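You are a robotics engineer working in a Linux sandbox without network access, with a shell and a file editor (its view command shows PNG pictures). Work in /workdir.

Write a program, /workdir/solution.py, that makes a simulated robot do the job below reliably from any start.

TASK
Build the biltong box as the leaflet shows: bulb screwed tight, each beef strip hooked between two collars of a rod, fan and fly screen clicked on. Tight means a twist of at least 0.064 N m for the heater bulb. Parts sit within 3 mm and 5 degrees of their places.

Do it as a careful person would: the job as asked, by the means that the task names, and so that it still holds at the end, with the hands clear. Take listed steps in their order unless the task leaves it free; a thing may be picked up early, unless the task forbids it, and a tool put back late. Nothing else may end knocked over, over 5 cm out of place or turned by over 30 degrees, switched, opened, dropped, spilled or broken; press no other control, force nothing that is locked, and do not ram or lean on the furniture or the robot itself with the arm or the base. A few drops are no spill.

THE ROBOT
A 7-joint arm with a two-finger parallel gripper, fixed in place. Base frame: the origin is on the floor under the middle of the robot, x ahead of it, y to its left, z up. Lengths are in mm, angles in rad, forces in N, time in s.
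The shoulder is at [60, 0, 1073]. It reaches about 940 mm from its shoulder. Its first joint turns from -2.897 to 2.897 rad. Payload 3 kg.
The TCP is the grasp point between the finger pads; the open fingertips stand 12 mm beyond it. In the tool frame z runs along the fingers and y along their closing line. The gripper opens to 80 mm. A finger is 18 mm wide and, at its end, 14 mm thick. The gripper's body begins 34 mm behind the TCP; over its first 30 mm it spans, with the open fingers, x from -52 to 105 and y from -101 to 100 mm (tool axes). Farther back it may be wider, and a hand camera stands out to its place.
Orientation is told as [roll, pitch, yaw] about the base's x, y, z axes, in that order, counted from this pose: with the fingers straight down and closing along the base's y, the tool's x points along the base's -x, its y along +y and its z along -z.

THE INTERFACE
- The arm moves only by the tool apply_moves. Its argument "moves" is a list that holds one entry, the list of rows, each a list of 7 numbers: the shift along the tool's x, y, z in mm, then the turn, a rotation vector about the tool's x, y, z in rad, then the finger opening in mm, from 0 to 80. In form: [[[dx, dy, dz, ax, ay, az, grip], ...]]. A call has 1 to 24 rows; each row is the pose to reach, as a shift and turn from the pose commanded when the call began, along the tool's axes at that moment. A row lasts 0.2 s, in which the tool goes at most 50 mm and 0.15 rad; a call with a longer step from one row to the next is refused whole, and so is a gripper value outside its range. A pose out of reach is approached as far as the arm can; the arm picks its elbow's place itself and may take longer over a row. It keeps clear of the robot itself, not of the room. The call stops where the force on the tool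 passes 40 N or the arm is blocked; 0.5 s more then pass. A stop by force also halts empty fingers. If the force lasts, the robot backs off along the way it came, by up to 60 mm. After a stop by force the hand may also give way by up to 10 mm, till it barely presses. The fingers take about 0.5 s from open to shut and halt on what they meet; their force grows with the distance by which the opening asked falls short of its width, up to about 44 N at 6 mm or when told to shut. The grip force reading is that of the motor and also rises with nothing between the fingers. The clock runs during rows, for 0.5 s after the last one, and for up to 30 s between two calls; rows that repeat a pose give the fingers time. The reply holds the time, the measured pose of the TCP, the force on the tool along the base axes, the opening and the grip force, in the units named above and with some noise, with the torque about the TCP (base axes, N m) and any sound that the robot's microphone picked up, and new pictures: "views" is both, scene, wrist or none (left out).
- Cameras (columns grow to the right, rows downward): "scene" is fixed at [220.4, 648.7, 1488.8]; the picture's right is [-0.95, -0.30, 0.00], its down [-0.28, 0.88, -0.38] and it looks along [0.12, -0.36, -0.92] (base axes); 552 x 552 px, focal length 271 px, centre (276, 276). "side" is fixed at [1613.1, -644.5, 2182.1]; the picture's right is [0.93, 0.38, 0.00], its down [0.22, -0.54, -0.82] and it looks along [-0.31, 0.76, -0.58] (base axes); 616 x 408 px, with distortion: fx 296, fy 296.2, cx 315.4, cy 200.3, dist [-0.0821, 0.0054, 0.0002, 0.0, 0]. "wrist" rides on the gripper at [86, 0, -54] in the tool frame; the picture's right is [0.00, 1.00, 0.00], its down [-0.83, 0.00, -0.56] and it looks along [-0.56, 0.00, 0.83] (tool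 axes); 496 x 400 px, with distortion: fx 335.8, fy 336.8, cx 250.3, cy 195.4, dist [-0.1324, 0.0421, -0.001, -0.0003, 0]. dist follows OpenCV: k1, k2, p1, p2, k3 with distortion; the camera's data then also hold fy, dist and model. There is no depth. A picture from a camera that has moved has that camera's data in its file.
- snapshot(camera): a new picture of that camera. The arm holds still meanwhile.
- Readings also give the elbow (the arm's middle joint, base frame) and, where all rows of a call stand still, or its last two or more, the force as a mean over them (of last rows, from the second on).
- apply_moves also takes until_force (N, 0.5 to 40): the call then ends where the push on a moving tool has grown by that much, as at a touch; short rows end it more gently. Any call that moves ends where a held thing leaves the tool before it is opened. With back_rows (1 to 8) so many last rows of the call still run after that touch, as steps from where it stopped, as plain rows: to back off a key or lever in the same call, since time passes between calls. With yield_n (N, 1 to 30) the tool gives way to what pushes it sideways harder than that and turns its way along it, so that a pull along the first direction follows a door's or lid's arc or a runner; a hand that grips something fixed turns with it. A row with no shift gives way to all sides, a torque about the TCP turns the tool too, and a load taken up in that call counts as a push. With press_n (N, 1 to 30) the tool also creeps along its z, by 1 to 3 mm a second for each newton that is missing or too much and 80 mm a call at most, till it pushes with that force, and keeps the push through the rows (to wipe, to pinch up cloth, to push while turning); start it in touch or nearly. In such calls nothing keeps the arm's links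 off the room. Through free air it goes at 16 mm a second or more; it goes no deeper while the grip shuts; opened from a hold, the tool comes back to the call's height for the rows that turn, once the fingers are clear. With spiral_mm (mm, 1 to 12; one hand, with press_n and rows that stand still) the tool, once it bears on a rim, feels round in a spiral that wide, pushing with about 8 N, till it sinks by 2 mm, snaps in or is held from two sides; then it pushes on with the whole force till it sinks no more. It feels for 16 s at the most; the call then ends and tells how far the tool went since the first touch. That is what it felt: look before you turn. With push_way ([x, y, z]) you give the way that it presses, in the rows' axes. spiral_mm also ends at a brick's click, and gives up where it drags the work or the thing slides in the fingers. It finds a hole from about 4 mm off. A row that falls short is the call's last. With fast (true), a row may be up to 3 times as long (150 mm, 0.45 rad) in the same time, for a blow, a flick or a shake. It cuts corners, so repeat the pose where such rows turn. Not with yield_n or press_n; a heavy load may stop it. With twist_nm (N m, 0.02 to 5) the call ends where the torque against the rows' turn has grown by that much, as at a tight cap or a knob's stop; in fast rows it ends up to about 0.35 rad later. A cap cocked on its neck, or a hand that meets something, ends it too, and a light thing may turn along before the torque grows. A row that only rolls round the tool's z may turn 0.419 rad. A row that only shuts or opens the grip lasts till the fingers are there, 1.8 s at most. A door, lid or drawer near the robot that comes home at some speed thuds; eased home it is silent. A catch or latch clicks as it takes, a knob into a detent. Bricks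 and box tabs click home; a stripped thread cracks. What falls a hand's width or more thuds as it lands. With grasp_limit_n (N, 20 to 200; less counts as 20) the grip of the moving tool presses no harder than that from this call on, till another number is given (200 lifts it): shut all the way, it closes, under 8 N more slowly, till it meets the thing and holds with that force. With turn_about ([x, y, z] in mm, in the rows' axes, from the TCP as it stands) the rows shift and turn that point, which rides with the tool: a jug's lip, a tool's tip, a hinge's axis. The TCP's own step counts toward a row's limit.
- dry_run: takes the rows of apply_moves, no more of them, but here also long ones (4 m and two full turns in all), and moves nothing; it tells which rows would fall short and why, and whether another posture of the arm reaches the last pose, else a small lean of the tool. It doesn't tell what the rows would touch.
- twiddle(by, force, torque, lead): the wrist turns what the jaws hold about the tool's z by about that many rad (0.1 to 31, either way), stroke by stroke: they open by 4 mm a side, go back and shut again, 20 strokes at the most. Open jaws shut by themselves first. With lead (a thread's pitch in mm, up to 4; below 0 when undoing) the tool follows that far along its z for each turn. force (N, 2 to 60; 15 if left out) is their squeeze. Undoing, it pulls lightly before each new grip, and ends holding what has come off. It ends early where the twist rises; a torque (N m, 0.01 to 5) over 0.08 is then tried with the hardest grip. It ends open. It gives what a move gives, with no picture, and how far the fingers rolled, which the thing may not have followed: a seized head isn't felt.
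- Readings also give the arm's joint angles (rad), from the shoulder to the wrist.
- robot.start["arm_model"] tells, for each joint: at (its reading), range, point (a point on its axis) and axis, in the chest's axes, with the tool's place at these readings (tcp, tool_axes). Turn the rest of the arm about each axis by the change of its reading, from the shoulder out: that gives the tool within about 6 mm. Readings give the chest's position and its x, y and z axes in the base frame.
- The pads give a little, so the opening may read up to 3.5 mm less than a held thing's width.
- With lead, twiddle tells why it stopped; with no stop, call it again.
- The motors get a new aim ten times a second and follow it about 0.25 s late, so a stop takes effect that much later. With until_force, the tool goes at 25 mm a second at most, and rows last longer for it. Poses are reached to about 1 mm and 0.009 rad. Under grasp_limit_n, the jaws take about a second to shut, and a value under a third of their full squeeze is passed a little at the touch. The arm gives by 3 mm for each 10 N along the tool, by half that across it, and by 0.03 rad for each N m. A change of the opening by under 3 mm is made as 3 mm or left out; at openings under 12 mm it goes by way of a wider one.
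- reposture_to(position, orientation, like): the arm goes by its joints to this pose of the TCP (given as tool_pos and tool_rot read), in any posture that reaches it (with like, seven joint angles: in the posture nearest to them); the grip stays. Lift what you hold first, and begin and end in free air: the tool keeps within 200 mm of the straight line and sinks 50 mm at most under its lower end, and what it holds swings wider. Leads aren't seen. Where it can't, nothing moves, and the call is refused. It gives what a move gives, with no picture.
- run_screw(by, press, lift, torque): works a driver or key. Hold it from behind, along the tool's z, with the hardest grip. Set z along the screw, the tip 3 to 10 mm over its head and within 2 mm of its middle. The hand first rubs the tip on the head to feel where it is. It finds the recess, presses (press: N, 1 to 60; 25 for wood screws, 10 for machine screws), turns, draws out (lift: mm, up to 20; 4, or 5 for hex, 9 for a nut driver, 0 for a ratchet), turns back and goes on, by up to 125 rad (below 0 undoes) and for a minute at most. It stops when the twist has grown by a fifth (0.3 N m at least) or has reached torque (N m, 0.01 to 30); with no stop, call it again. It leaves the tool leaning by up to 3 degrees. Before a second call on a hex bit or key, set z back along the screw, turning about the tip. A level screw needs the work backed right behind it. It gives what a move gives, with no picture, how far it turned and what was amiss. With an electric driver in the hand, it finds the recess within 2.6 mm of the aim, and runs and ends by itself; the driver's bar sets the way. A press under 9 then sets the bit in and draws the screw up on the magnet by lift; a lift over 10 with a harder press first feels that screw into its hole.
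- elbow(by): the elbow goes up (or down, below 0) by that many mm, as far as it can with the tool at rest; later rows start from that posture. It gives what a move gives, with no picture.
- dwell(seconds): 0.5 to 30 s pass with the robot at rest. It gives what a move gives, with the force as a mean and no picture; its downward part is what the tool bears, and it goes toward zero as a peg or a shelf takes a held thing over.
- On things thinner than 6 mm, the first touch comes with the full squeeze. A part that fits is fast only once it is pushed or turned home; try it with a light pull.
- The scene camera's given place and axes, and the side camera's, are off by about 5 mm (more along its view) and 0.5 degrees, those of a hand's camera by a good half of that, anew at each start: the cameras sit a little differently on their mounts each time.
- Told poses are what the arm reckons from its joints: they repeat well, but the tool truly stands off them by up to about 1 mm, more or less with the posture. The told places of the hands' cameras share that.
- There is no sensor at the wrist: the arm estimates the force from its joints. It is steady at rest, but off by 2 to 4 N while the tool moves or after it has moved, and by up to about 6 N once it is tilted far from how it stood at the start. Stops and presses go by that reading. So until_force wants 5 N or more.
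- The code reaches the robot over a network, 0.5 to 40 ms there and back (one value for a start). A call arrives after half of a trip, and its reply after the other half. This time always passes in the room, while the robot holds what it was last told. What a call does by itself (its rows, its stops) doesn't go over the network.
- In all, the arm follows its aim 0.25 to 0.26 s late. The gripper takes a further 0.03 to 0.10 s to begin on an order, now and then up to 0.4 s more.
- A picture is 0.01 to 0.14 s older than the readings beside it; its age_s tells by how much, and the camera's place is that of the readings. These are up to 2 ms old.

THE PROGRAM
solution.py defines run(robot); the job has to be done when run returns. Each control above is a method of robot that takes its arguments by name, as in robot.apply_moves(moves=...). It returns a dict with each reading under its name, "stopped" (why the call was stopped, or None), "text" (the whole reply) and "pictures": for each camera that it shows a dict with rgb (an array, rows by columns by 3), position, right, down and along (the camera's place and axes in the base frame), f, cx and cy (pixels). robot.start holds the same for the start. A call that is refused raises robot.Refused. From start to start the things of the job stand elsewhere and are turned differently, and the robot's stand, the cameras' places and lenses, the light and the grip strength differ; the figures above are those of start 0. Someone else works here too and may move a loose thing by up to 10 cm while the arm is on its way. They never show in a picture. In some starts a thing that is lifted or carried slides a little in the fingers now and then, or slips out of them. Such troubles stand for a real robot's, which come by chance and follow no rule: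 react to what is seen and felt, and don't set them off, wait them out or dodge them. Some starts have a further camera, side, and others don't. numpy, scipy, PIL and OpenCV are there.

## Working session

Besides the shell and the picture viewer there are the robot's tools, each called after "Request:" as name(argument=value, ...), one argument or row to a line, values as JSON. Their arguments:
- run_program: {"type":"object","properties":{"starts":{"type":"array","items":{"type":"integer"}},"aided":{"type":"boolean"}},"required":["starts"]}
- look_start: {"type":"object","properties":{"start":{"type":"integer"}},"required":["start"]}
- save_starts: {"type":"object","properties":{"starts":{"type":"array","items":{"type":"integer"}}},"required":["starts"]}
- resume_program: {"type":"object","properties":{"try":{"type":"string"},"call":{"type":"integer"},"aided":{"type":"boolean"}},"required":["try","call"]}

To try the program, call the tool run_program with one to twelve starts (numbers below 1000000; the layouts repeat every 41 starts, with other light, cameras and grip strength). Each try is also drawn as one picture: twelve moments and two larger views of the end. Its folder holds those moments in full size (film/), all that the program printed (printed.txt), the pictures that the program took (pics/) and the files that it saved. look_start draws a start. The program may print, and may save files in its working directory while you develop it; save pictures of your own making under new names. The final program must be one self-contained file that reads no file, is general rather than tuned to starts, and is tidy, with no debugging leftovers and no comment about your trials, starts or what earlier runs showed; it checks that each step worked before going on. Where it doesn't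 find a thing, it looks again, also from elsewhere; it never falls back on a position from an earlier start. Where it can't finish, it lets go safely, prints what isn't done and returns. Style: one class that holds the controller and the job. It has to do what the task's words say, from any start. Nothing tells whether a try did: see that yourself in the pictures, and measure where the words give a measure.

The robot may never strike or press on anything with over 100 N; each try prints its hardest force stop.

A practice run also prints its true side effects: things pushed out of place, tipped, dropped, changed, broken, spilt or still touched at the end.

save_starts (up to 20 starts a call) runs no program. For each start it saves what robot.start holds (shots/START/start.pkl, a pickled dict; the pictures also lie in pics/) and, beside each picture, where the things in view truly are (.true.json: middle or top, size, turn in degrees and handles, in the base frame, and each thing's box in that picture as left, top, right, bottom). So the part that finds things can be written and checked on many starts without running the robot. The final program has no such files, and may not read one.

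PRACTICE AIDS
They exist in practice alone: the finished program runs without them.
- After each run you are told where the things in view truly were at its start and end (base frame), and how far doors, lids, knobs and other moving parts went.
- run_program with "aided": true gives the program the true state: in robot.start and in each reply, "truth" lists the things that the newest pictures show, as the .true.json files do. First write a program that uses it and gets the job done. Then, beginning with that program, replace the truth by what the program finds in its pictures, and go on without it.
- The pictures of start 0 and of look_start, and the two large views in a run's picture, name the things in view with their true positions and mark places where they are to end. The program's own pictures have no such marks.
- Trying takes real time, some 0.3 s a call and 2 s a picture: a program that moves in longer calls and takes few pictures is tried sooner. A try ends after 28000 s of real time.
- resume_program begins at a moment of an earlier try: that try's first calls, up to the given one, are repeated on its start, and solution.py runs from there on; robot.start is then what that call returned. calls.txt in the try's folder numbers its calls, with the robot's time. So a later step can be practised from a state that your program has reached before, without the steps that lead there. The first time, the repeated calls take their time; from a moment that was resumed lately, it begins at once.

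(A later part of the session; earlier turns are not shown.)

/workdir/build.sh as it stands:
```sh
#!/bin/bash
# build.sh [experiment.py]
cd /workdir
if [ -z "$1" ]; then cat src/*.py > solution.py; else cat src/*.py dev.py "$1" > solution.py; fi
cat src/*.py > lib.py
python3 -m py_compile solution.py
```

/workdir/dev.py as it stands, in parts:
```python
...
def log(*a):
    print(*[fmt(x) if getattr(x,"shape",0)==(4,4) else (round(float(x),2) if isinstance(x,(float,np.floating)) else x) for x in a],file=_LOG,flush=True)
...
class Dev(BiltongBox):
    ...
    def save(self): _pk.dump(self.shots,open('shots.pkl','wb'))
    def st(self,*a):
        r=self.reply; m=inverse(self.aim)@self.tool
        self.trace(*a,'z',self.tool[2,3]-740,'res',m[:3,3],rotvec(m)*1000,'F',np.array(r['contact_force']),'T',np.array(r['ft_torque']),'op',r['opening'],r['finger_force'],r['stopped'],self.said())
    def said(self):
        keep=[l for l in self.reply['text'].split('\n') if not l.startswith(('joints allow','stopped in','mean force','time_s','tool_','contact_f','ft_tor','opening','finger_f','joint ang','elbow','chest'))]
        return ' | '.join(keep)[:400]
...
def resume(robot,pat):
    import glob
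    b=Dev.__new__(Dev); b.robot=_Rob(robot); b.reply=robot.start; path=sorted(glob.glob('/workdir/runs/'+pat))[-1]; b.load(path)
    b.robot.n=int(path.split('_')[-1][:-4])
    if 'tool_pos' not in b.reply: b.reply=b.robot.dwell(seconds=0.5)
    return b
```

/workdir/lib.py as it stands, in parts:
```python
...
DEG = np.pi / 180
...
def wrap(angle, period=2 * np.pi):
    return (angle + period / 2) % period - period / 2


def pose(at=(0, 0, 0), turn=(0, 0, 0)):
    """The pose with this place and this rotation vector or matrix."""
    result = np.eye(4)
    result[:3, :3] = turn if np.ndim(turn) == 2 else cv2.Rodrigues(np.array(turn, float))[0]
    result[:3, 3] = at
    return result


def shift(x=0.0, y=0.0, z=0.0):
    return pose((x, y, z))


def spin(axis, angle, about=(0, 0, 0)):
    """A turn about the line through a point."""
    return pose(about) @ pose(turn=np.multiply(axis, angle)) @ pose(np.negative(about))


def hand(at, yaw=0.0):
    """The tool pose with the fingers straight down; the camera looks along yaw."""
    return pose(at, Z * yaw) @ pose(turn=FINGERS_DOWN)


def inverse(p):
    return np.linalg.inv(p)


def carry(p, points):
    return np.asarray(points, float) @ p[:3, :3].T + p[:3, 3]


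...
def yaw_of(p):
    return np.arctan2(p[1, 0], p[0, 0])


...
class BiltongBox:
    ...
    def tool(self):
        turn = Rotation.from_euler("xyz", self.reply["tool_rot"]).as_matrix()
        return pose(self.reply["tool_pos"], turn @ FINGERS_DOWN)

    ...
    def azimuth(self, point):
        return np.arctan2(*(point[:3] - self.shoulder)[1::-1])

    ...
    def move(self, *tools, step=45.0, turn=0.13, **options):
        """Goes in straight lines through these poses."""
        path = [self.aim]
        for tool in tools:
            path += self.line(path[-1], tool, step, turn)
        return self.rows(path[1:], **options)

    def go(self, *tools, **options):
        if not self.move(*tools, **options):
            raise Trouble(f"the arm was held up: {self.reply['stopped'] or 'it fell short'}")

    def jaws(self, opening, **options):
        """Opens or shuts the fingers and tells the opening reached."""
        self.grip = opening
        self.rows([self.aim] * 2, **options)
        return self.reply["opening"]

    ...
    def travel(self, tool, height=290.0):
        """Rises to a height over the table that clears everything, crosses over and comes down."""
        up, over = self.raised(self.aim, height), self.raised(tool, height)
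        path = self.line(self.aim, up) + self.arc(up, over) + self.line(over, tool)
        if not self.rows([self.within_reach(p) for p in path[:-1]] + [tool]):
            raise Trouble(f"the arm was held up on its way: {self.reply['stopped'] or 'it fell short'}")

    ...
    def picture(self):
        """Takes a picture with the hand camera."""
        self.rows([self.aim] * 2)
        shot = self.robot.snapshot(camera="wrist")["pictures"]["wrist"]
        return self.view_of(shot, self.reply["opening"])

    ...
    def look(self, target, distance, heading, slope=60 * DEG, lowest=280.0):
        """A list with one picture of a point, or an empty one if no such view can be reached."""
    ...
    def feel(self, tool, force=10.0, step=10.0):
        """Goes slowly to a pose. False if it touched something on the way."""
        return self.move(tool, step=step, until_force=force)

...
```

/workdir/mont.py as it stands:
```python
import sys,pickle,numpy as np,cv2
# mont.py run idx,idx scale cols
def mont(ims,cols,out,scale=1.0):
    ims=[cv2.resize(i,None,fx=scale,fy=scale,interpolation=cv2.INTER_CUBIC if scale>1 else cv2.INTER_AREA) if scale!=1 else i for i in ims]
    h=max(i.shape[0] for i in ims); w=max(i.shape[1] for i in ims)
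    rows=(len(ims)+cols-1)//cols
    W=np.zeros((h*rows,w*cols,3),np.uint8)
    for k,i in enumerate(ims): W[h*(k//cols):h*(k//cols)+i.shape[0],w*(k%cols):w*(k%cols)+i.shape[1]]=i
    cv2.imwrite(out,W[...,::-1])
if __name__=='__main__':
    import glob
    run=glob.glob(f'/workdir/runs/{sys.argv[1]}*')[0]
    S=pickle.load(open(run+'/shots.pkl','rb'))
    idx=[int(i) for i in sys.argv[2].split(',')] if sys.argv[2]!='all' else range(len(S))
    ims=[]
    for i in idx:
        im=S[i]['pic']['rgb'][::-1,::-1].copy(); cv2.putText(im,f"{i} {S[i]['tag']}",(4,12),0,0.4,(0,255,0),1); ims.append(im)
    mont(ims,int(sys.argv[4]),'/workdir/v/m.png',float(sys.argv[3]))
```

View /workdir/v/m.png

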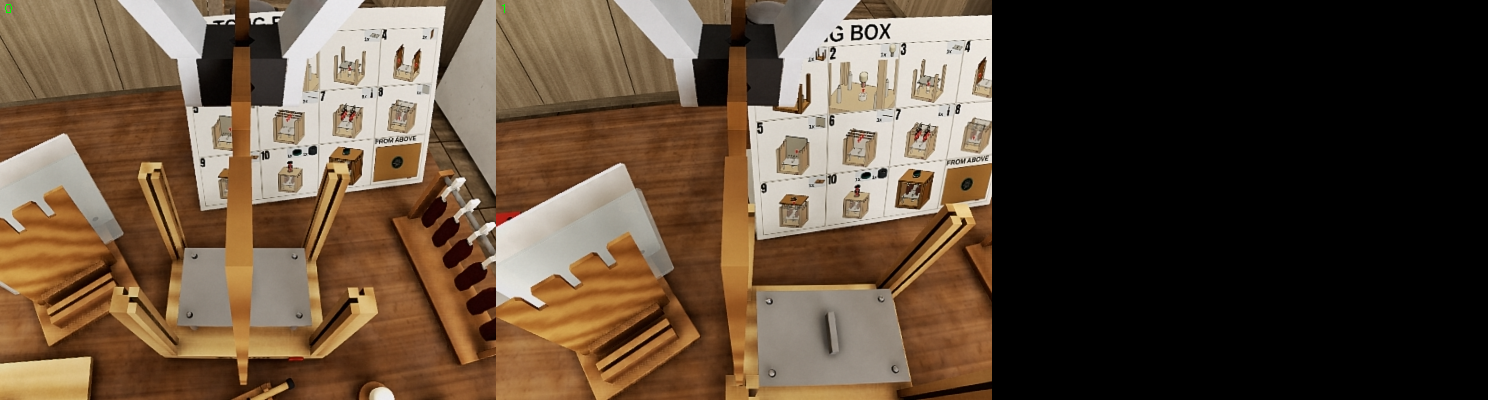

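```bash
cd /workdir && cat > exp.py <<'EOF'
def run(robot):
    b=resume(robot,'019*/state_panel*'); b.aim=b.tool
    try:
        G=b.place['frame']@spin(Z,np.pi); G=pose((491.36,347.07,740.29),Z*128.84*DEG); Q=G@shift(x=99)@spin(Z,np.pi/2)
        h=b.held
        if (inverse(b.tool)@Q@inverse(h))[0,0]<0: Q=Q@spin(Z,np.pi)
        mouth=Q@shift(z=212)
        def err():
            m=inverse(mouth)@b.tool@h; return carry(m,[(62,0,12),(-62,0,12)])[:,1],(carry(m,12*Z)-12*Z)[[0,2]]
        def at(x,ya,yb,z): return mouth@pose((x,(ya+yb)/2,z),Z*(ya-yb)/124)@inverse(h)
        for bias in ((0,0,0),(0,0,0),(0,1,1),(0,-1,-1),(0,1,-1),(0,-1,1),(0,2,2),(0,-2,-2),(2,0,0),(-2,0,0),(0,2,0),(0,0,-2)):
            b.go(at(0,0,0,6)); b.aim=b.tool; b.go(at(*bias,2.5)); 
            n=40; t=np.arange(n)+1
            rows=[at(bias[0],bias[1]+2.2*np.sin(k*2*np.pi/8),bias[2]+2.2*np.sin(k*2*np.pi/5.7),1.0-3.5*k/n) for k in t]+[at(*bias,-2.5)]*2
            ok=b.rows(rows); e=err(); log(bias,ok,e,b.reply['contact_force'],b.reply['ft_torque'])
            if e[1][1]<-1.7:
                ok=b.move(at(*bias,-10),step=1.5,until_force=6); log('   deeper',ok,err())
        b.go(at(0,0,0,6)); b.picture()
    except Trouble as e: print('TROUBLE',e,b.reply['text'][:100],b.said())
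    finally: b.save()
EOF
./build.sh exp.py
```

```text
(no output)
```

Request:
resume_program(
  try="runs/019_start9",
  call=104,
  aided=true,
)

```text
start 9: the program ran to its end; ended at 288 s after 75 calls; force stops 0; side effects: wj end0 is still touched; picture: runs/020_start9/film.png
truly, at the start (base frame, mm): biltong box frame middle [490.0, 347.0, 852.0], turned -51.0 degrees; drip plate middle [626.0, 209.0, 749.0], turned 47.0 degrees; notched end panel middle [340.0, 519.0, 852.0], turned -15.0 degrees; notched end panel middle [350.0, 558.0, 852.0], turned -15.0 degrees; clear front panel middle [361.0, 596.0, 852.0], turned -15.0 degrees; white back panel middle [372.0, 635.0, 852.0], turned -15.0 degrees; hanging rod middle [313.0, 217.0, 758.0], turned -28.0 degrees; hanging rod middle [330.0, 248.0, 758.0], turned -28.0 degrees; hanging rod middle [347.0, 280.0, 758.0], turned -28.0 degrees; hooked beef strip middle [656.0, 48.0, 828.0], turned 50.0 degrees; hooked beef strip middle [679.0, 76.0, 828.0], turned 50.0 degrees; hooked beef strip middle [703.0, 104.0, 828.0], turned 50.0 degrees; hooked beef strip middle [727.0, 133.0, 828.0], turned 50.0 degrees; hooked beef strip middle [750.0, 161.0, 828.0], turned 50.0 degrees; hooked beef strip middle [774.0, 190.0, 828.0], turned 50.0 degrees; biltong box lid middle [161.0, 476.0, 754.0], turned -44.0 degrees
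truly, at the end (base frame, mm): biltong box frame middle [491.0, 347.0, 852.0], turned -51.0 degrees; drip plate middle [492.0, 347.0, 823.0], turned 129.0 degrees; notched end panel middle [429.0, 425.0, 1070.0], turned 39.0 degrees; notched end panel middle [350.0, 558.0, 852.0], turned -15.0 degrees; clear front panel middle [361.0, 596.0, 852.0], turned -15.0 degrees; white back panel middle [372.0, 635.0, 852.0], turned -15.0 degrees; hanging rod middle [313.0, 217.0, 758.0], turned -28.0 degrees; hanging rod middle [330.0, 248.0, 758.0], turned -28.0 degrees; hanging rod middle [347.0, 280.0, 758.0], turned -28.0 degrees; hooked beef strip middle [656.0, 48.0, 828.0], turned 50.0 degrees; hooked beef strip middle [679.0, 76.0, 828.0], turned 50.0 degrees; hooked beef strip middle [703.0, 104.0, 828.0], turned 50.0 degrees; hooked beef strip middle [727.0, 133.0, 828.0], turned 50.0 degrees; hooked beef strip middle [750.0, 161.0, 828.0], turned 50.0 degrees; hooked beef strip middle [774.0, 190.0, 828.0], turned 50.0 degrees; biltong box lid middle [161.0, 476.0, 754.0], turned -44.0 degrees
```

```bash
cd /workdir && ./L 1 220
```

```text
/workdir/runs/020_start9
(0, 0, 0) True (array([-1.28, -0.55]), array([-0.13, -2.29])) [0.0, 0.0, 1.8] [-0.09, 0.03, 0.2]
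   deeper True (array([-1.15, -0.42]), array([-0.28, -9.79]))
(0, 0, 0) True (array([-0.86, -0.75]), array([ 0.65, -2.29])) [-0.7, -0.4, -0.1] [-0.04, -0.04, -0.14]
   deeper True (array([-0.8 , -0.69]), array([ 0.57, -9.79]))
(0, 1, 1) True (array([1.11, 0.72]), array([-0.24, -2.69])) [0.0, -0.5, -0.4] [-0.18, -0.26, -0.02]
   deeper True (array([1.47, 0.96]), array([ 0.61, -9.89]))
(0, -1, -1) True (array([-2.22, -2.11]), array([ 0.07, -2.09])) [-0.9, -0.9, -0.3] [0.19, -0.13, -0.21]
   deeper True (array([-1.72, -1.61]), array([  0.09, -10.29]))
(0, 1, -1) True (array([ 1.47, -0.65]), array([ 0.28, -2.79])) [-0.6, -0.8, 0.9] [-0.25, -0.08, -0.19]
   deeper True (array([ 1.59, -0.29]), array([  0.29, -10.19]))
(0, -1, 1) True (array([-1.13,  1.59]), array([ 0.55, -1.99])) [0.2, -0.2, 0.8] [-0.15, -0.11, 0.12]
   deeper True (array([-0.99,  1.1 ]), array([ 0.67, -8.99]))
(0, 2, 2) True (array([2.3 , 1.92]), array([-0.  , -1.79])) [-0.6, -0.7, 0.2] [-0.3, -0.08, -0.13]
   deeper True (array([1.9 , 1.76]), array([ 0.03, -9.49]))
(0, -2, -2) True (array([-2.12, -2.01]), array([-0.15, -2.19])) [-0.9, 0.5, 0.7] [0.03, 0.1, -0.06]
   deeper True (array([-1.56, -1.45]), array([ -0.21, -10.09]))
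(2, 0, 0) True (array([0.57, 0.43]), array([ 2.56, -1.99])) [-0.9, 0.8, 0.5] [-0.27, -0.26, -0.06]
   deeper True (array([ 0.1 , -0.04]), array([ 2.25, -9.79]))
(-2, 0, 0) True (array([-0.58, -0.47]), array([-0.51, -1.78])) [1.2, 0.0, 2.2] [0.16, -0.09, -0.03]
   deeper True (array([-0.35, -0.24]), array([-0.32, -9.28]))
(0, 2, 0) True (array([ 1.66, -0.46]), array([-0.52, -2.29])) [-0.1, -0.5, 0.5] [0.04, 0.0, -0.13]
   deeper True (array([1.88, 0.25]), array([-0.14, -9.89]))
(0, 0, -2) True (array([ 0.43, -0.82]), array([-0.26, -2.09])) [-1.0, -0.3, -0.3] [0.05, -0.02, -0.12]
   deeper True (array([ 0.84, -0.42]), array([-0.45, -9.59]))
```

```bash
cd /workdir
cat > exp.py <<'EOF'
def run(robot):
    b=resume(robot,'019*/state_panel*'); b.aim=b.tool
    def facing(where,local):
        az=b.azimuth(where[:3,3]); return where@spin(Z,np.pi*(abs(wrap(yaw_of(where)+local-az))>np.pi/2))
    try:
        G=pose((491.36,347.07,740.29),Z*128.84*DEG); Q=G@shift(x=99)@spin(Z,np.pi/2)
        h=b.held
        if (inverse(b.tool)@Q@inverse(h))[0,0]<0: Q=Q@spin(Z,np.pi)
        mouth=Q@shift(z=212)
        def at(x,ya,yb,z): return mouth@pose((x,(ya+yb)/2,z),Z*(ya-yb)/124)@inverse(h)
        b.go(at(0,0,0,2.5)); n=40; t=np.arange(n)+1
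        b.rows([at(0,2.2*np.sin(k*2*np.pi/8),2.2*np.sin(k*2*np.pi/5.7),1.0-3.5*k/n) for k in t]+[at(0,0,0,-2.5)]*2)
        for z in (-12,-60,-120,-180): ok=b.feel(at(0,0,0,z),8); b.st(z,ok)
        ok=b.feel(at(0,0,0,-205),8,2); b.st('bottom',ok,(inverse(G)@b.tool@h)[:3,3])
        ok=b.feel(pose(-G[:3,0]*62)@shift(z=1)@b.aim,12); b.st('dragged',ok)
        b.jaws(14); b.go(shift(z=60)@b.aim); b.grip=80; b.look(carry(G,(-62,0,150)),330,yaw_of(G)-90*DEG,70*DEG)
        W=facing(b.place['white'],np.pi/2) if 'white' in b.place else b.place['rack']@shift(y=60)
        E=W@shift(y=-80); g=hand(203*Z,0)
        b.travel(shift(z=80)@E@g); b.picture(); b.jaws(16); b.feel(E@g); b.jaws(0)
        ok=b.feel(E@shift(y=65)@spin(Z,-0.2)@g,12); b.st('rack dragged',ok)
        b.jaws(14); b.go(shift(z=60)@b.aim); b.grip=80; b.look(carry(E,(0,65,100)),330,yaw_of(E)+90*DEG,70*DEG);b.look(carry(E,(0,65,100)),330,yaw_of(E),70*DEG)
    except Trouble as e: print('TROUBLE',e,b.reply['text'][:100],b.said())
    finally: b.save()
EOF
./build.sh exp.py
```

```text
(no output)
```

Request:
resume_program(
  try="runs/019_start9",
  call=104,
  aided=true,
)

```text
start 9: the program ran to its end; ended at 161 s after 16 calls; force stops 0; side effects: none; picture: runs/021_start9/film.png
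truly, at the start (base frame, mm): biltong box frame middle [490.0, 347.0, 852.0], turned -51.0 degrees; drip plate middle [626.0, 209.0, 749.0], turned 47.0 degrees; notched end panel middle [340.0, 519.0, 852.0], turned -15.0 degrees; notched end panel middle [350.0, 558.0, 852.0], turned -15.0 degrees; clear front panel middle [361.0, 596.0, 852.0], turned -15.0 degrees; white back panel middle [372.0, 635.0, 852.0], turned -15.0 degrees; hanging rod middle [313.0, 217.0, 758.0], turned -28.0 degrees; hanging rod middle [330.0, 248.0, 758.0], turned -28.0 degrees; hanging rod middle [347.0, 280.0, 758.0], turned -28.0 degrees; hooked beef strip middle [656.0, 48.0, 828.0], turned 50.0 degrees; hooked beef strip middle [679.0, 76.0, 828.0], turned 50.0 degrees; hooked beef strip middle [703.0, 104.0, 828.0], turned 50.0 degrees; hooked beef strip middle [727.0, 133.0, 828.0], turned 50.0 degrees; hooked beef strip middle [750.0, 161.0, 828.0], turned 50.0 degrees; hooked beef strip middle [774.0, 190.0, 828.0], turned 50.0 degrees; biltong box lid middle [161.0, 476.0, 754.0], turned -44.0 degrees
truly, at the end (base frame, mm): biltong box frame middle [493.0, 341.0, 852.0], turned -51.0 degrees; drip plate middle [495.0, 341.0, 823.0], turned 129.0 degrees; notched end panel middle [432.0, 419.0, 864.0], turned 39.0 degrees; notched end panel middle [350.0, 558.0, 852.0], turned -15.0 degrees; clear front panel middle [361.0, 596.0, 852.0], turned -15.0 degrees; white back panel middle [372.0, 635.0, 852.0], turned -15.0 degrees; hanging rod middle [313.0, 217.0, 758.0], turned -28.0 degrees; hanging rod middle [330.0, 248.0, 758.0], turned -28.0 degrees; hanging rod middle [347.0, 280.0, 758.0], turned -28.0 degrees; hooked beef strip middle [656.0, 48.0, 828.0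], turned 50.0 degrees; hooked beef strip middle [679.0, 76.0, 828.0], turned 50.0 degrees; hooked beef strip middle [703.0, 104.0, 828.0], turned 50.0 degrees; hooked beef strip middle [727.0, 133.0, 828.0], turned 50.0 degrees; hooked beef strip middle [750.0, 161.0, 828.0], turned 50.0 degrees; hooked beef strip middle [774.0, 190.0, 828.0], turned 50.0 degrees; biltong box lid middle [161.0, 476.0, 754.0], turned -44.0 degrees
TROUBLE the arm was held up on its way: it fell short time_s: 161.2
tool_pos: [348.3, 558.1, 1021.8]
tool_rot: [0.003, 0.002, -0.278]
contact_force: [0.6,
```

```bash
cd /workdir && ./L 1 220;  python3 mont.py $(ls runs | tail -1) all 1 4
```

```text
/workdir/runs/021_start9
[109 p-1] -12 True z 403.6 res [ 0.12 -0.11 -0.11] [4.   0.01 5.89] F [ 1.4 -0.8  1.2] T [-0.01  0.07 -0.07] op 4.0 31.6 None 
[110 p-1] -60 True z 355.2 res [ 0.28 -0.62  0.29] [ 2.   -2.    3.89] F [-1.   0.1  0.3] T [ 0.01 -0.2   0.07] op 4.0 30.6 None 
[111 p-1] -120 True z 295.2 res [-0.08 -0.02  0.29] [ 3.   -1.99  3.89] F [-1.   0.8 -0.3] T [-0.24 -0.2   0.07] op 4.0 31.0 None 
[112 p-1] -180 True z 235.5 res [-0.32 -0.2  -0.01] [ 3.   -2.    0.89] F [1.8 4.9 1.7] T [-0.1  -0.1   0.37] op 4.0 31.4 None 
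[113 p-1] bottom False [98.5  -0.57 11.81] z 215.3 res [-0. -0.  0.] [ 0. -0.  0.] F [-0.6  0.7  1.8] T [ 0.08 -0.06  0.12] op 4.0 31.3 stopped in row 13: the force on the tool changed by as much as was asked; the comman
[114 p-1] dragged False z 216.1 res [0. 0. 0.] [-0. -0.  0.] F [ 1.6 -5.8  0.9] T [-0.11 -0.42 -0.02] op 4.0 30.3 stopped in row 2: the force on the tool changed by as much as was asked; the commanded pose now lies on th
```

View /workdir/v/m.png

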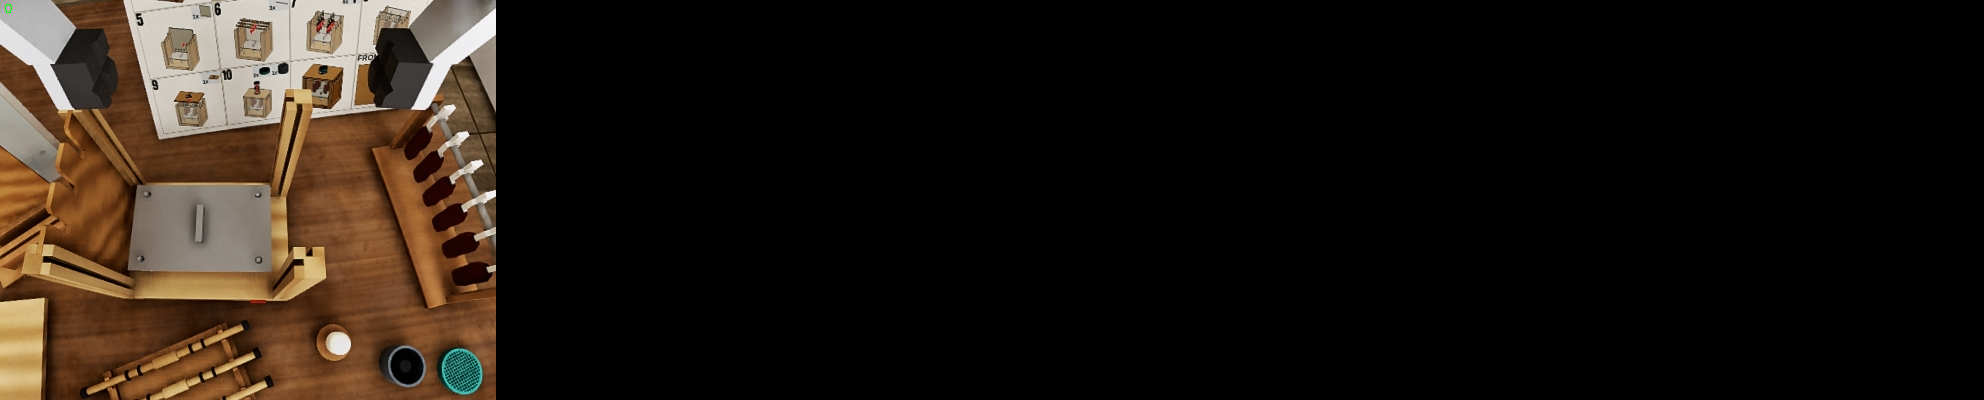

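```bash
cd /workdir; ls; ls runs; wc -l src/*.py dev.py; cat build.sh; cat L
```

```text
L
__pycache__
ba.py
base.py
build.sh
cal_005.npy
cal_006.npy
dev.py
exp.py
fix006.npy
lay.py
lib.py
mont.py
off.py
pics
runs
shots
solution.py
src
start0
t1.py
t2.py
t3.py
t4.py
t5.py
tl.py
truth.py
v
002_start1
003_start0
004_start0
005_start0
006_start9
007_start9
008_start1
008_start10
008_start14
008_start18
008_start3
008_start4
009_start9
010_start9
011_start9
012_start9
013_start9
014_start9
015_start9
016_start9
017_start9
018_start9
019_start9
020_start9
021_start9
   28 src/00_head.py
  117 src/10_geom.py
  110 src/20_models.py
  151 src/30_arm.py
  220 src/40_eye.py
   44 src/45_room.py
   88 src/50_find.py
   72 src/60_hand.py
    4 src/90_tmp.py
   37 dev.py
  871 total
#!/bin/bash
# build.sh [experiment.py]
cd /workdir
if [ -z "$1" ]; then cat src/*.py > solution.py; else cat src/*.py dev.py "$1" > solution.py; fi
cat src/*.py > lib.py
python3 -m py_compile solution.py
#!/bin/bash
# L [n-th last] : log of last run
d=$(ls -d /workdir/runs/* | tail -${1:-1} | head -1); echo $d; cut -c1-${2:-330} $d/log.txt
```

```bash
cd /workdir; cat src/00_head.py src/10_geom.py src/20_models.py
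```

```text
"""Builds the biltong box as its leaflet shows.

Every thing is found by matching a model of its edges to pictures of the wrist camera, which is
calibrated on the box frame first. Lengths are in mm, angles in rad; poses are 4 x 4 matrices.
"""
import itertools

import cv2
import numpy as np
from scipy.spatial.transform import Rotation

X, Y, Z = np.eye(3)
DEG = np.pi / 180
FINGERS_DOWN = np.diag([-1.0, 1.0, -1.0])

# The hand camera in the tool frame; the rows are the picture's right, down and along.
CAMERA_AT = np.array([86.5, 0.0, -54.0])
CAMERA_AXES = np.array([[0.0, 1.0, 0.0], [-0.8271, 0.0, -0.5621], [-0.5621, 0.0, 0.8271]])

# The arm: TCP to the wrist along the tool and across it, and the longest stretch from the shoulder.
WRIST_BACK, WRIST_ASIDE, STRETCH = 207.0, 88.0, 714.0

# Weights of red, green and blue in which a thing stands out from what lies round it.
BRIGHT, WHITE, WOOD = (0.3, 0.6, 0.1), (0.0, 0.3, 0.7), (0.7, 0.6, -0.3)
TEAL, SLATE = (-1.0, 0.7, 0.3), (-0.5, 0.0, 1.5)

ROD_HEIGHT = 17.6


class Trouble(Exception):
    """A step did not work out."""


def unit(v):
    return v / np.maximum(np.linalg.norm(v, axis=-1, keepdims=True), 1e-9)


def wrap(angle, period=2 * np.pi):
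    return (angle + period / 2) % period - period / 2


def pose(at=(0, 0, 0), turn=(0, 0, 0)):
    """The pose with this place and this rotation vector or matrix."""
    result = np.eye(4)
    result[:3, :3] = turn if np.ndim(turn) == 2 else cv2.Rodrigues(np.array(turn, float))[0]
    result[:3, 3] = at
    return result


def shift(x=0.0, y=0.0, z=0.0):
    return pose((x, y, z))


def spin(axis, angle, about=(0, 0, 0)):
    """A turn about the line through a point."""
    return pose(about) @ pose(turn=np.multiply(axis, angle)) @ pose(np.negative(about))


def hand(at, yaw=0.0):
    """The tool pose with the fingers straight down; the camera looks along yaw."""
    return pose(at, Z * yaw) @ pose(turn=FINGERS_DOWN)


def inverse(p):
    return np.linalg.inv(p)


def carry(p, points):
    return np.asarray(points, float) @ p[:3, :3].T + p[:3, 3]


def rotvec(p):
    return Rotation.from_matrix(p[:3, :3]).as_rotvec()


def yaw_of(p):
    return np.arctan2(p[1, 0], p[0, 0])


def between(a, b, share):
    step = inverse(a) @ b
    return a @ pose(step[:3, 3] * share, rotvec(step) * share)


def edge(a, b, out, face, sign=0, rim=False, step=5.0, radius=0.0):
    """Samples of a straight edge of a face: place, outward direction, face normal, radius, sign, rim.

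    The sign is 1 where the face is brighter than what lies beyond the edge and -1 where it is darker.
    A rim counts only where it is the thing's outline.
    """
    a, b = np.array(a, float), np.array(b, float)
    count = max(2, int(round(np.linalg.norm(b - a) / step)))
    places = a + np.outer((np.arange(count) + 0.5) / count, b - a)
    return np.c_[places, np.tile(np.r_[out, face, radius, sign, rim], (count, 1))]


def block(low, high, sign=0, step=5.0):
    """The outline of a box."""
    middle, half = np.add(low, high) / 2, np.subtract(high, low) / 2
    edges = []
    for (face, out, along), s, t in itertools.product(itertools.permutations((X, Y, Z)), (1, -1), (1, -1)):
        centre = middle + half * (s * face + t * out)
        edges.append(edge(centre - half * along, centre + half * along, t * out, s * face, sign, True, step))
    return np.vstack(edges)


def ring(centre, radius, sign=0, hole=False, rim=False, face=Z, step=2.5):
    """The outer edge of a disc, or the edge of a hole."""
    count = max(10, int(2 * np.pi * radius / step))
    angles = np.arange(count) * 2 * np.pi / count
    out = np.outer(np.cos(angles), Y) + np.outer(np.sin(angles), np.cross(face, Y))
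    return np.c_[np.add(centre, radius * out), -out if hole else out,
                 np.tile(np.r_[face, 0.0, sign, rim], (count, 1))]


def barrel(a, b, radius, sign=0, step=3.0):
    """The two sides that a cylinder shows from wherever it is seen."""
    axis = unit(np.subtract(b, a))
    return np.vstack([edge(a, b, axis, 0 * Z, sign, False, step, side * radius) for side in (1, -1)])


def cylinder(a, b, radius, sign=0):
    """The outline of a cylinder along x or z."""
    axis = unit(np.subtract(b, a))
    ends = np.vstack([ring(b, radius, sign, rim=True, face=axis), ring(a, radius, sign, rim=True, face=-axis)])
    return np.vstack([barrel(a, b, radius, sign), ends, ends[:, [0, 1, 2, 6, 7, 8, 3, 4, 5, 9, 10, 11]]])


def moved(p, samples):
    turn = p[:3, :3].T
    return np.c_[carry(p, samples[:, :3]), samples[:, 3:6] @ turn, samples[:, 6:9] @ turn, samples[:, 9:]]


def mirrored(*edges, axes=(0, 1)):
    samples = np.vstack(edges)
    for axis in axes:
        samples = np.vstack([samples, moved(np.diag(1.0 - 2 * np.eye(4)[axis]), samples)])
    return samples


def model(*edges, colour=BRIGHT, period=np.pi, solids=()):
    """A thing's edges, the turn after which it looks the same, and the boxes that hide edges."""
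    return dict(edges=np.vstack(edges), colour=np.array(colour, np.float32), period=period,
                solids=np.array(solids, float).reshape(-1, 2, 3))



def only(samples, test):
    return samples[test(*samples[:, :3].T)]


def frame_model():
    post = [only(block((88, 58, 24), (110, 80, 224), 1, 8),
                 lambda x, y, z: (z > 25) & ((z < 223) | (x > 109) | (y > 79)))]
    for s in (1, -1):
        x, y = 99 + 2.4 * s, 69 + 2.4 * s
        post += [edge((x, 58, 34), (x, 58, 224), -s * X, -Y, 1, step=12),
                 edge((88, y, 34), (88, y, 224), -s * Y, -X, 1, step=12),
                 edge((x, 59, 224), (x, 64, 224), -s * X, Z, 1, step=2),
                 edge((89, y, 224), (94, y, 224), -s * Y, Z, 1, step=2)]
    base = only(block((-110, -80, 4), (110, 80, 24), 1), lambda x, y, z: (z < 24) | (abs(x) < 87) | (abs(y) < 57))
    posts = [np.sort([(88 * s, 58 * t, 0), (110 * s, 80 * t, 224)], axis=0) for s in (1, -1) for t in (1, -1)]
    return model(mirrored(*post), base, ring((0, 0, 40), 13.2, 1, rim=True), ring((0, 0, 40), 7, 1, hole=True),
                 solids=posts)


def bulb_model():
    lower = ring((0, 0, 27.2), 12.5, 1, rim=True, face=-Z)
    return model(barrel((0, 0, 30), (0, 0, 44), 13.1, 1), ring((0, 0, 46.9), 12.4, 1, rim=True), lower,
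                 lower[:, [0, 1, 2, 6, 7, 8, 3, 4, 5, 9, 10, 11]], colour=WHITE, period=0)


def plate_model():
    holes = mirrored(ring((68, 40, 3), 3.7, 1, hole=True))
    return model(block((-83, -53, 0), (83, 53, 3), 1), holes, colour=WHITE,
                 solids=[(-3.3, -21, 3), (3.3, 21, 19)])


def rod_model():
    def part(start, end, radius, sign):
        return (barrel if sign > 0 else cylinder)((start, 0, ROD_HEIGHT), (end, 0, ROD_HEIGHT), radius, sign)

    return model(mirrored(part(0, 15, 5.85, 1), part(17, 31, 3.9, 1), part(38, 47, 3.9, 1), part(54, 101, 3.9, 1),
                          part(33, 35.7, 6.7, -1), part(49, 51.7, 6.7, -1), part(103.5, 111, 6.7, -1), axes=(0,)))


def lid_model():
    return model(block((-110, -80, 8), (110, 80, 18), 1), ring((0, 0, 28), 28.3, -1, rim=True),
                 ring((0, 0, 18), 28.3, -1), solids=[(-18, -18, 18), (18, 18, 28)])


def hook_model():
    return model(block((-3, -7, 132.7), (3, 7, 148), 1, 2), block((-3, 6.5, 108), (3, 9.7, 128), 1, 3),
                 colour=WHITE, period=2 * np.pi)


def top_face(low, high, sign=1, step=5.0):
    edges = block(low, high, sign, step)
    edges[:, 11] = 0
    return edges[edges[:, 8] == 1]


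def stand_model():
    upright = only(block((111, -11.7, 12), (120, 11.7, 132.6), 1), lambda x, y, z: (z > 40) & (z < 132))
    return model(top_face((-120, -39.5, 0), (120, 39.5, 12)), barrel((-110, 0, 125), (110, 0, 125), 4, 0, 8),
                 mirrored(upright, top_face((111, -11.7, 0), (120, 11.7, 132.6), step=2), axes=(0,)), colour=WOOD,
                 solids=[(111, -11.7, 12), (120, 11.7, 132.6), (-120, -11.7, 12), (-111, 11.7, 132.6)])


def panel_model(kind):
    if kind == "end":
        teeth = [block((start, -2, 211), (end, 2, 212), 1, 3) for start, end in ((7, 29), (43, 64.5))]
        sides = [edge((x, y, 176), (x, y, 207), way * X, y / 2 * Y, 0, True, 4)
                 for x, way in ((4.5, -1), (31.5, 1), (40.5, -1)) for y in (2, -2)]
        outline = only(block((-64.5, -2, 12), (64.5, 2, 212)), lambda x, y, z: (z > 50) & (z < 211))
        return model(mirrored(only(np.vstack(teeth), lambda x, y, z: z == 212), *sides, axes=(0,)), outline)
    outline = only(block((-94.5, -2, 12), (94.5, 2, 212), 1), lambda x, y, z: (z > 20) & ((z < 205) | (abs(x) < 89)))
    return model(outline, colour=WHITE)


SHAPES = dict(
    frame=frame_model(), bulb=bulb_model(), plate=plate_model(), rod=rod_model(), lid=lid_model(),
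    hook=hook_model(), stand=stand_model(), end=panel_model("end"), white=panel_model("white"),
    clear=panel_model("clear"),
    fan=model(cylinder(0 * Z, 29.5 * Z, 24.1, 1), ring(29.5 * Z, 20.9, 1, hole=True), colour=SLATE, period=0),
    screen=model(cylinder(0 * Z, 13.1 * Z, 26.8, 1), colour=TEAL, period=0))

# The share of a thing's edges that must be seen for it to count as found.
ENOUGH = dict(frame=0.55, bulb=0.75, plate=0.65, rod=0.65, lid=0.6, hook=0.5, stand=0.45, end=0.55, white=0.55,
              clear=0.4, fan=0.6, screen=0.66)

# The room that things take up, as boxes (low corner, high corner) in their own frames.
BULK = dict(
    frame=[((-110, -83, 0), (110, 80, 24)), *SHAPES["frame"]["solids"]],
    rack=[((-71, -85, 0), (71, 85, 42)), ((-65, -67, 0), (65, 20, 212)), ((-95, 13, 0), (95, 67, 212))],
    stand=[((-120, -40, 0), (120, 40, 12)), ((-120, -13, 0), (120, 13, 148))],
    cradle=[((-111, -50, 0), (111, 50, 25))], holder=[((-22, -22, 0), (22, 22, 17))],
    bulb=[((-13, -13, 0), (13, 13, 48))], plate=[((-83, -53, 0), (83, 53, 3)), ((-4, -21, 0), (4, 21, 19))],
    lid=[((-110, -80, 0), (110, 80, 18)), ((-28, -28, 0), (28, 28, 28))],
    fan=[((-24, -24, 0), (24, 24, 30))], screen=[((-27, -27, 0), (27, 27, 13))])


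def skin(low, high, step=14.0):
    """Points all over the surface of a box."""
    axes = [np.linspace(a, b, int((b - a) / step) + 2) for a, b in zip(low, high)]
    grid = np.stack(np.meshgrid(*axes), axis=-1).reshape(-1, 3)
    return grid[np.any((grid == low) | (grid == high), axis=1)]


# The hand without its fingers in the tool frame, and the wrist's housing with its axis along z.
HAND = np.vstack([skin((-20, -102, -64), (20, 102, -34)), skin((-32, -102, -126), (32, 102, -64)),
                  skin((-53, -35, -160), (-32, 35, -58)), skin((32, -46, -160), (46, 46, -90)),
                  skin((46, -46, -100), (108, 46, -44)), skin((46, -30, -160), (90, 30, -100))])
HOUSING = np.vstack([ring(along * Z, 50 if along < 120 else 38, step=14)[:, :3] for along in range(-56, 131, 15)])
BULK.update(end=[((-64.5, -2, 12), (64.5, 2, 212))], white=[((-94.5, -2, 12), (94.5, 2, 212))])
```

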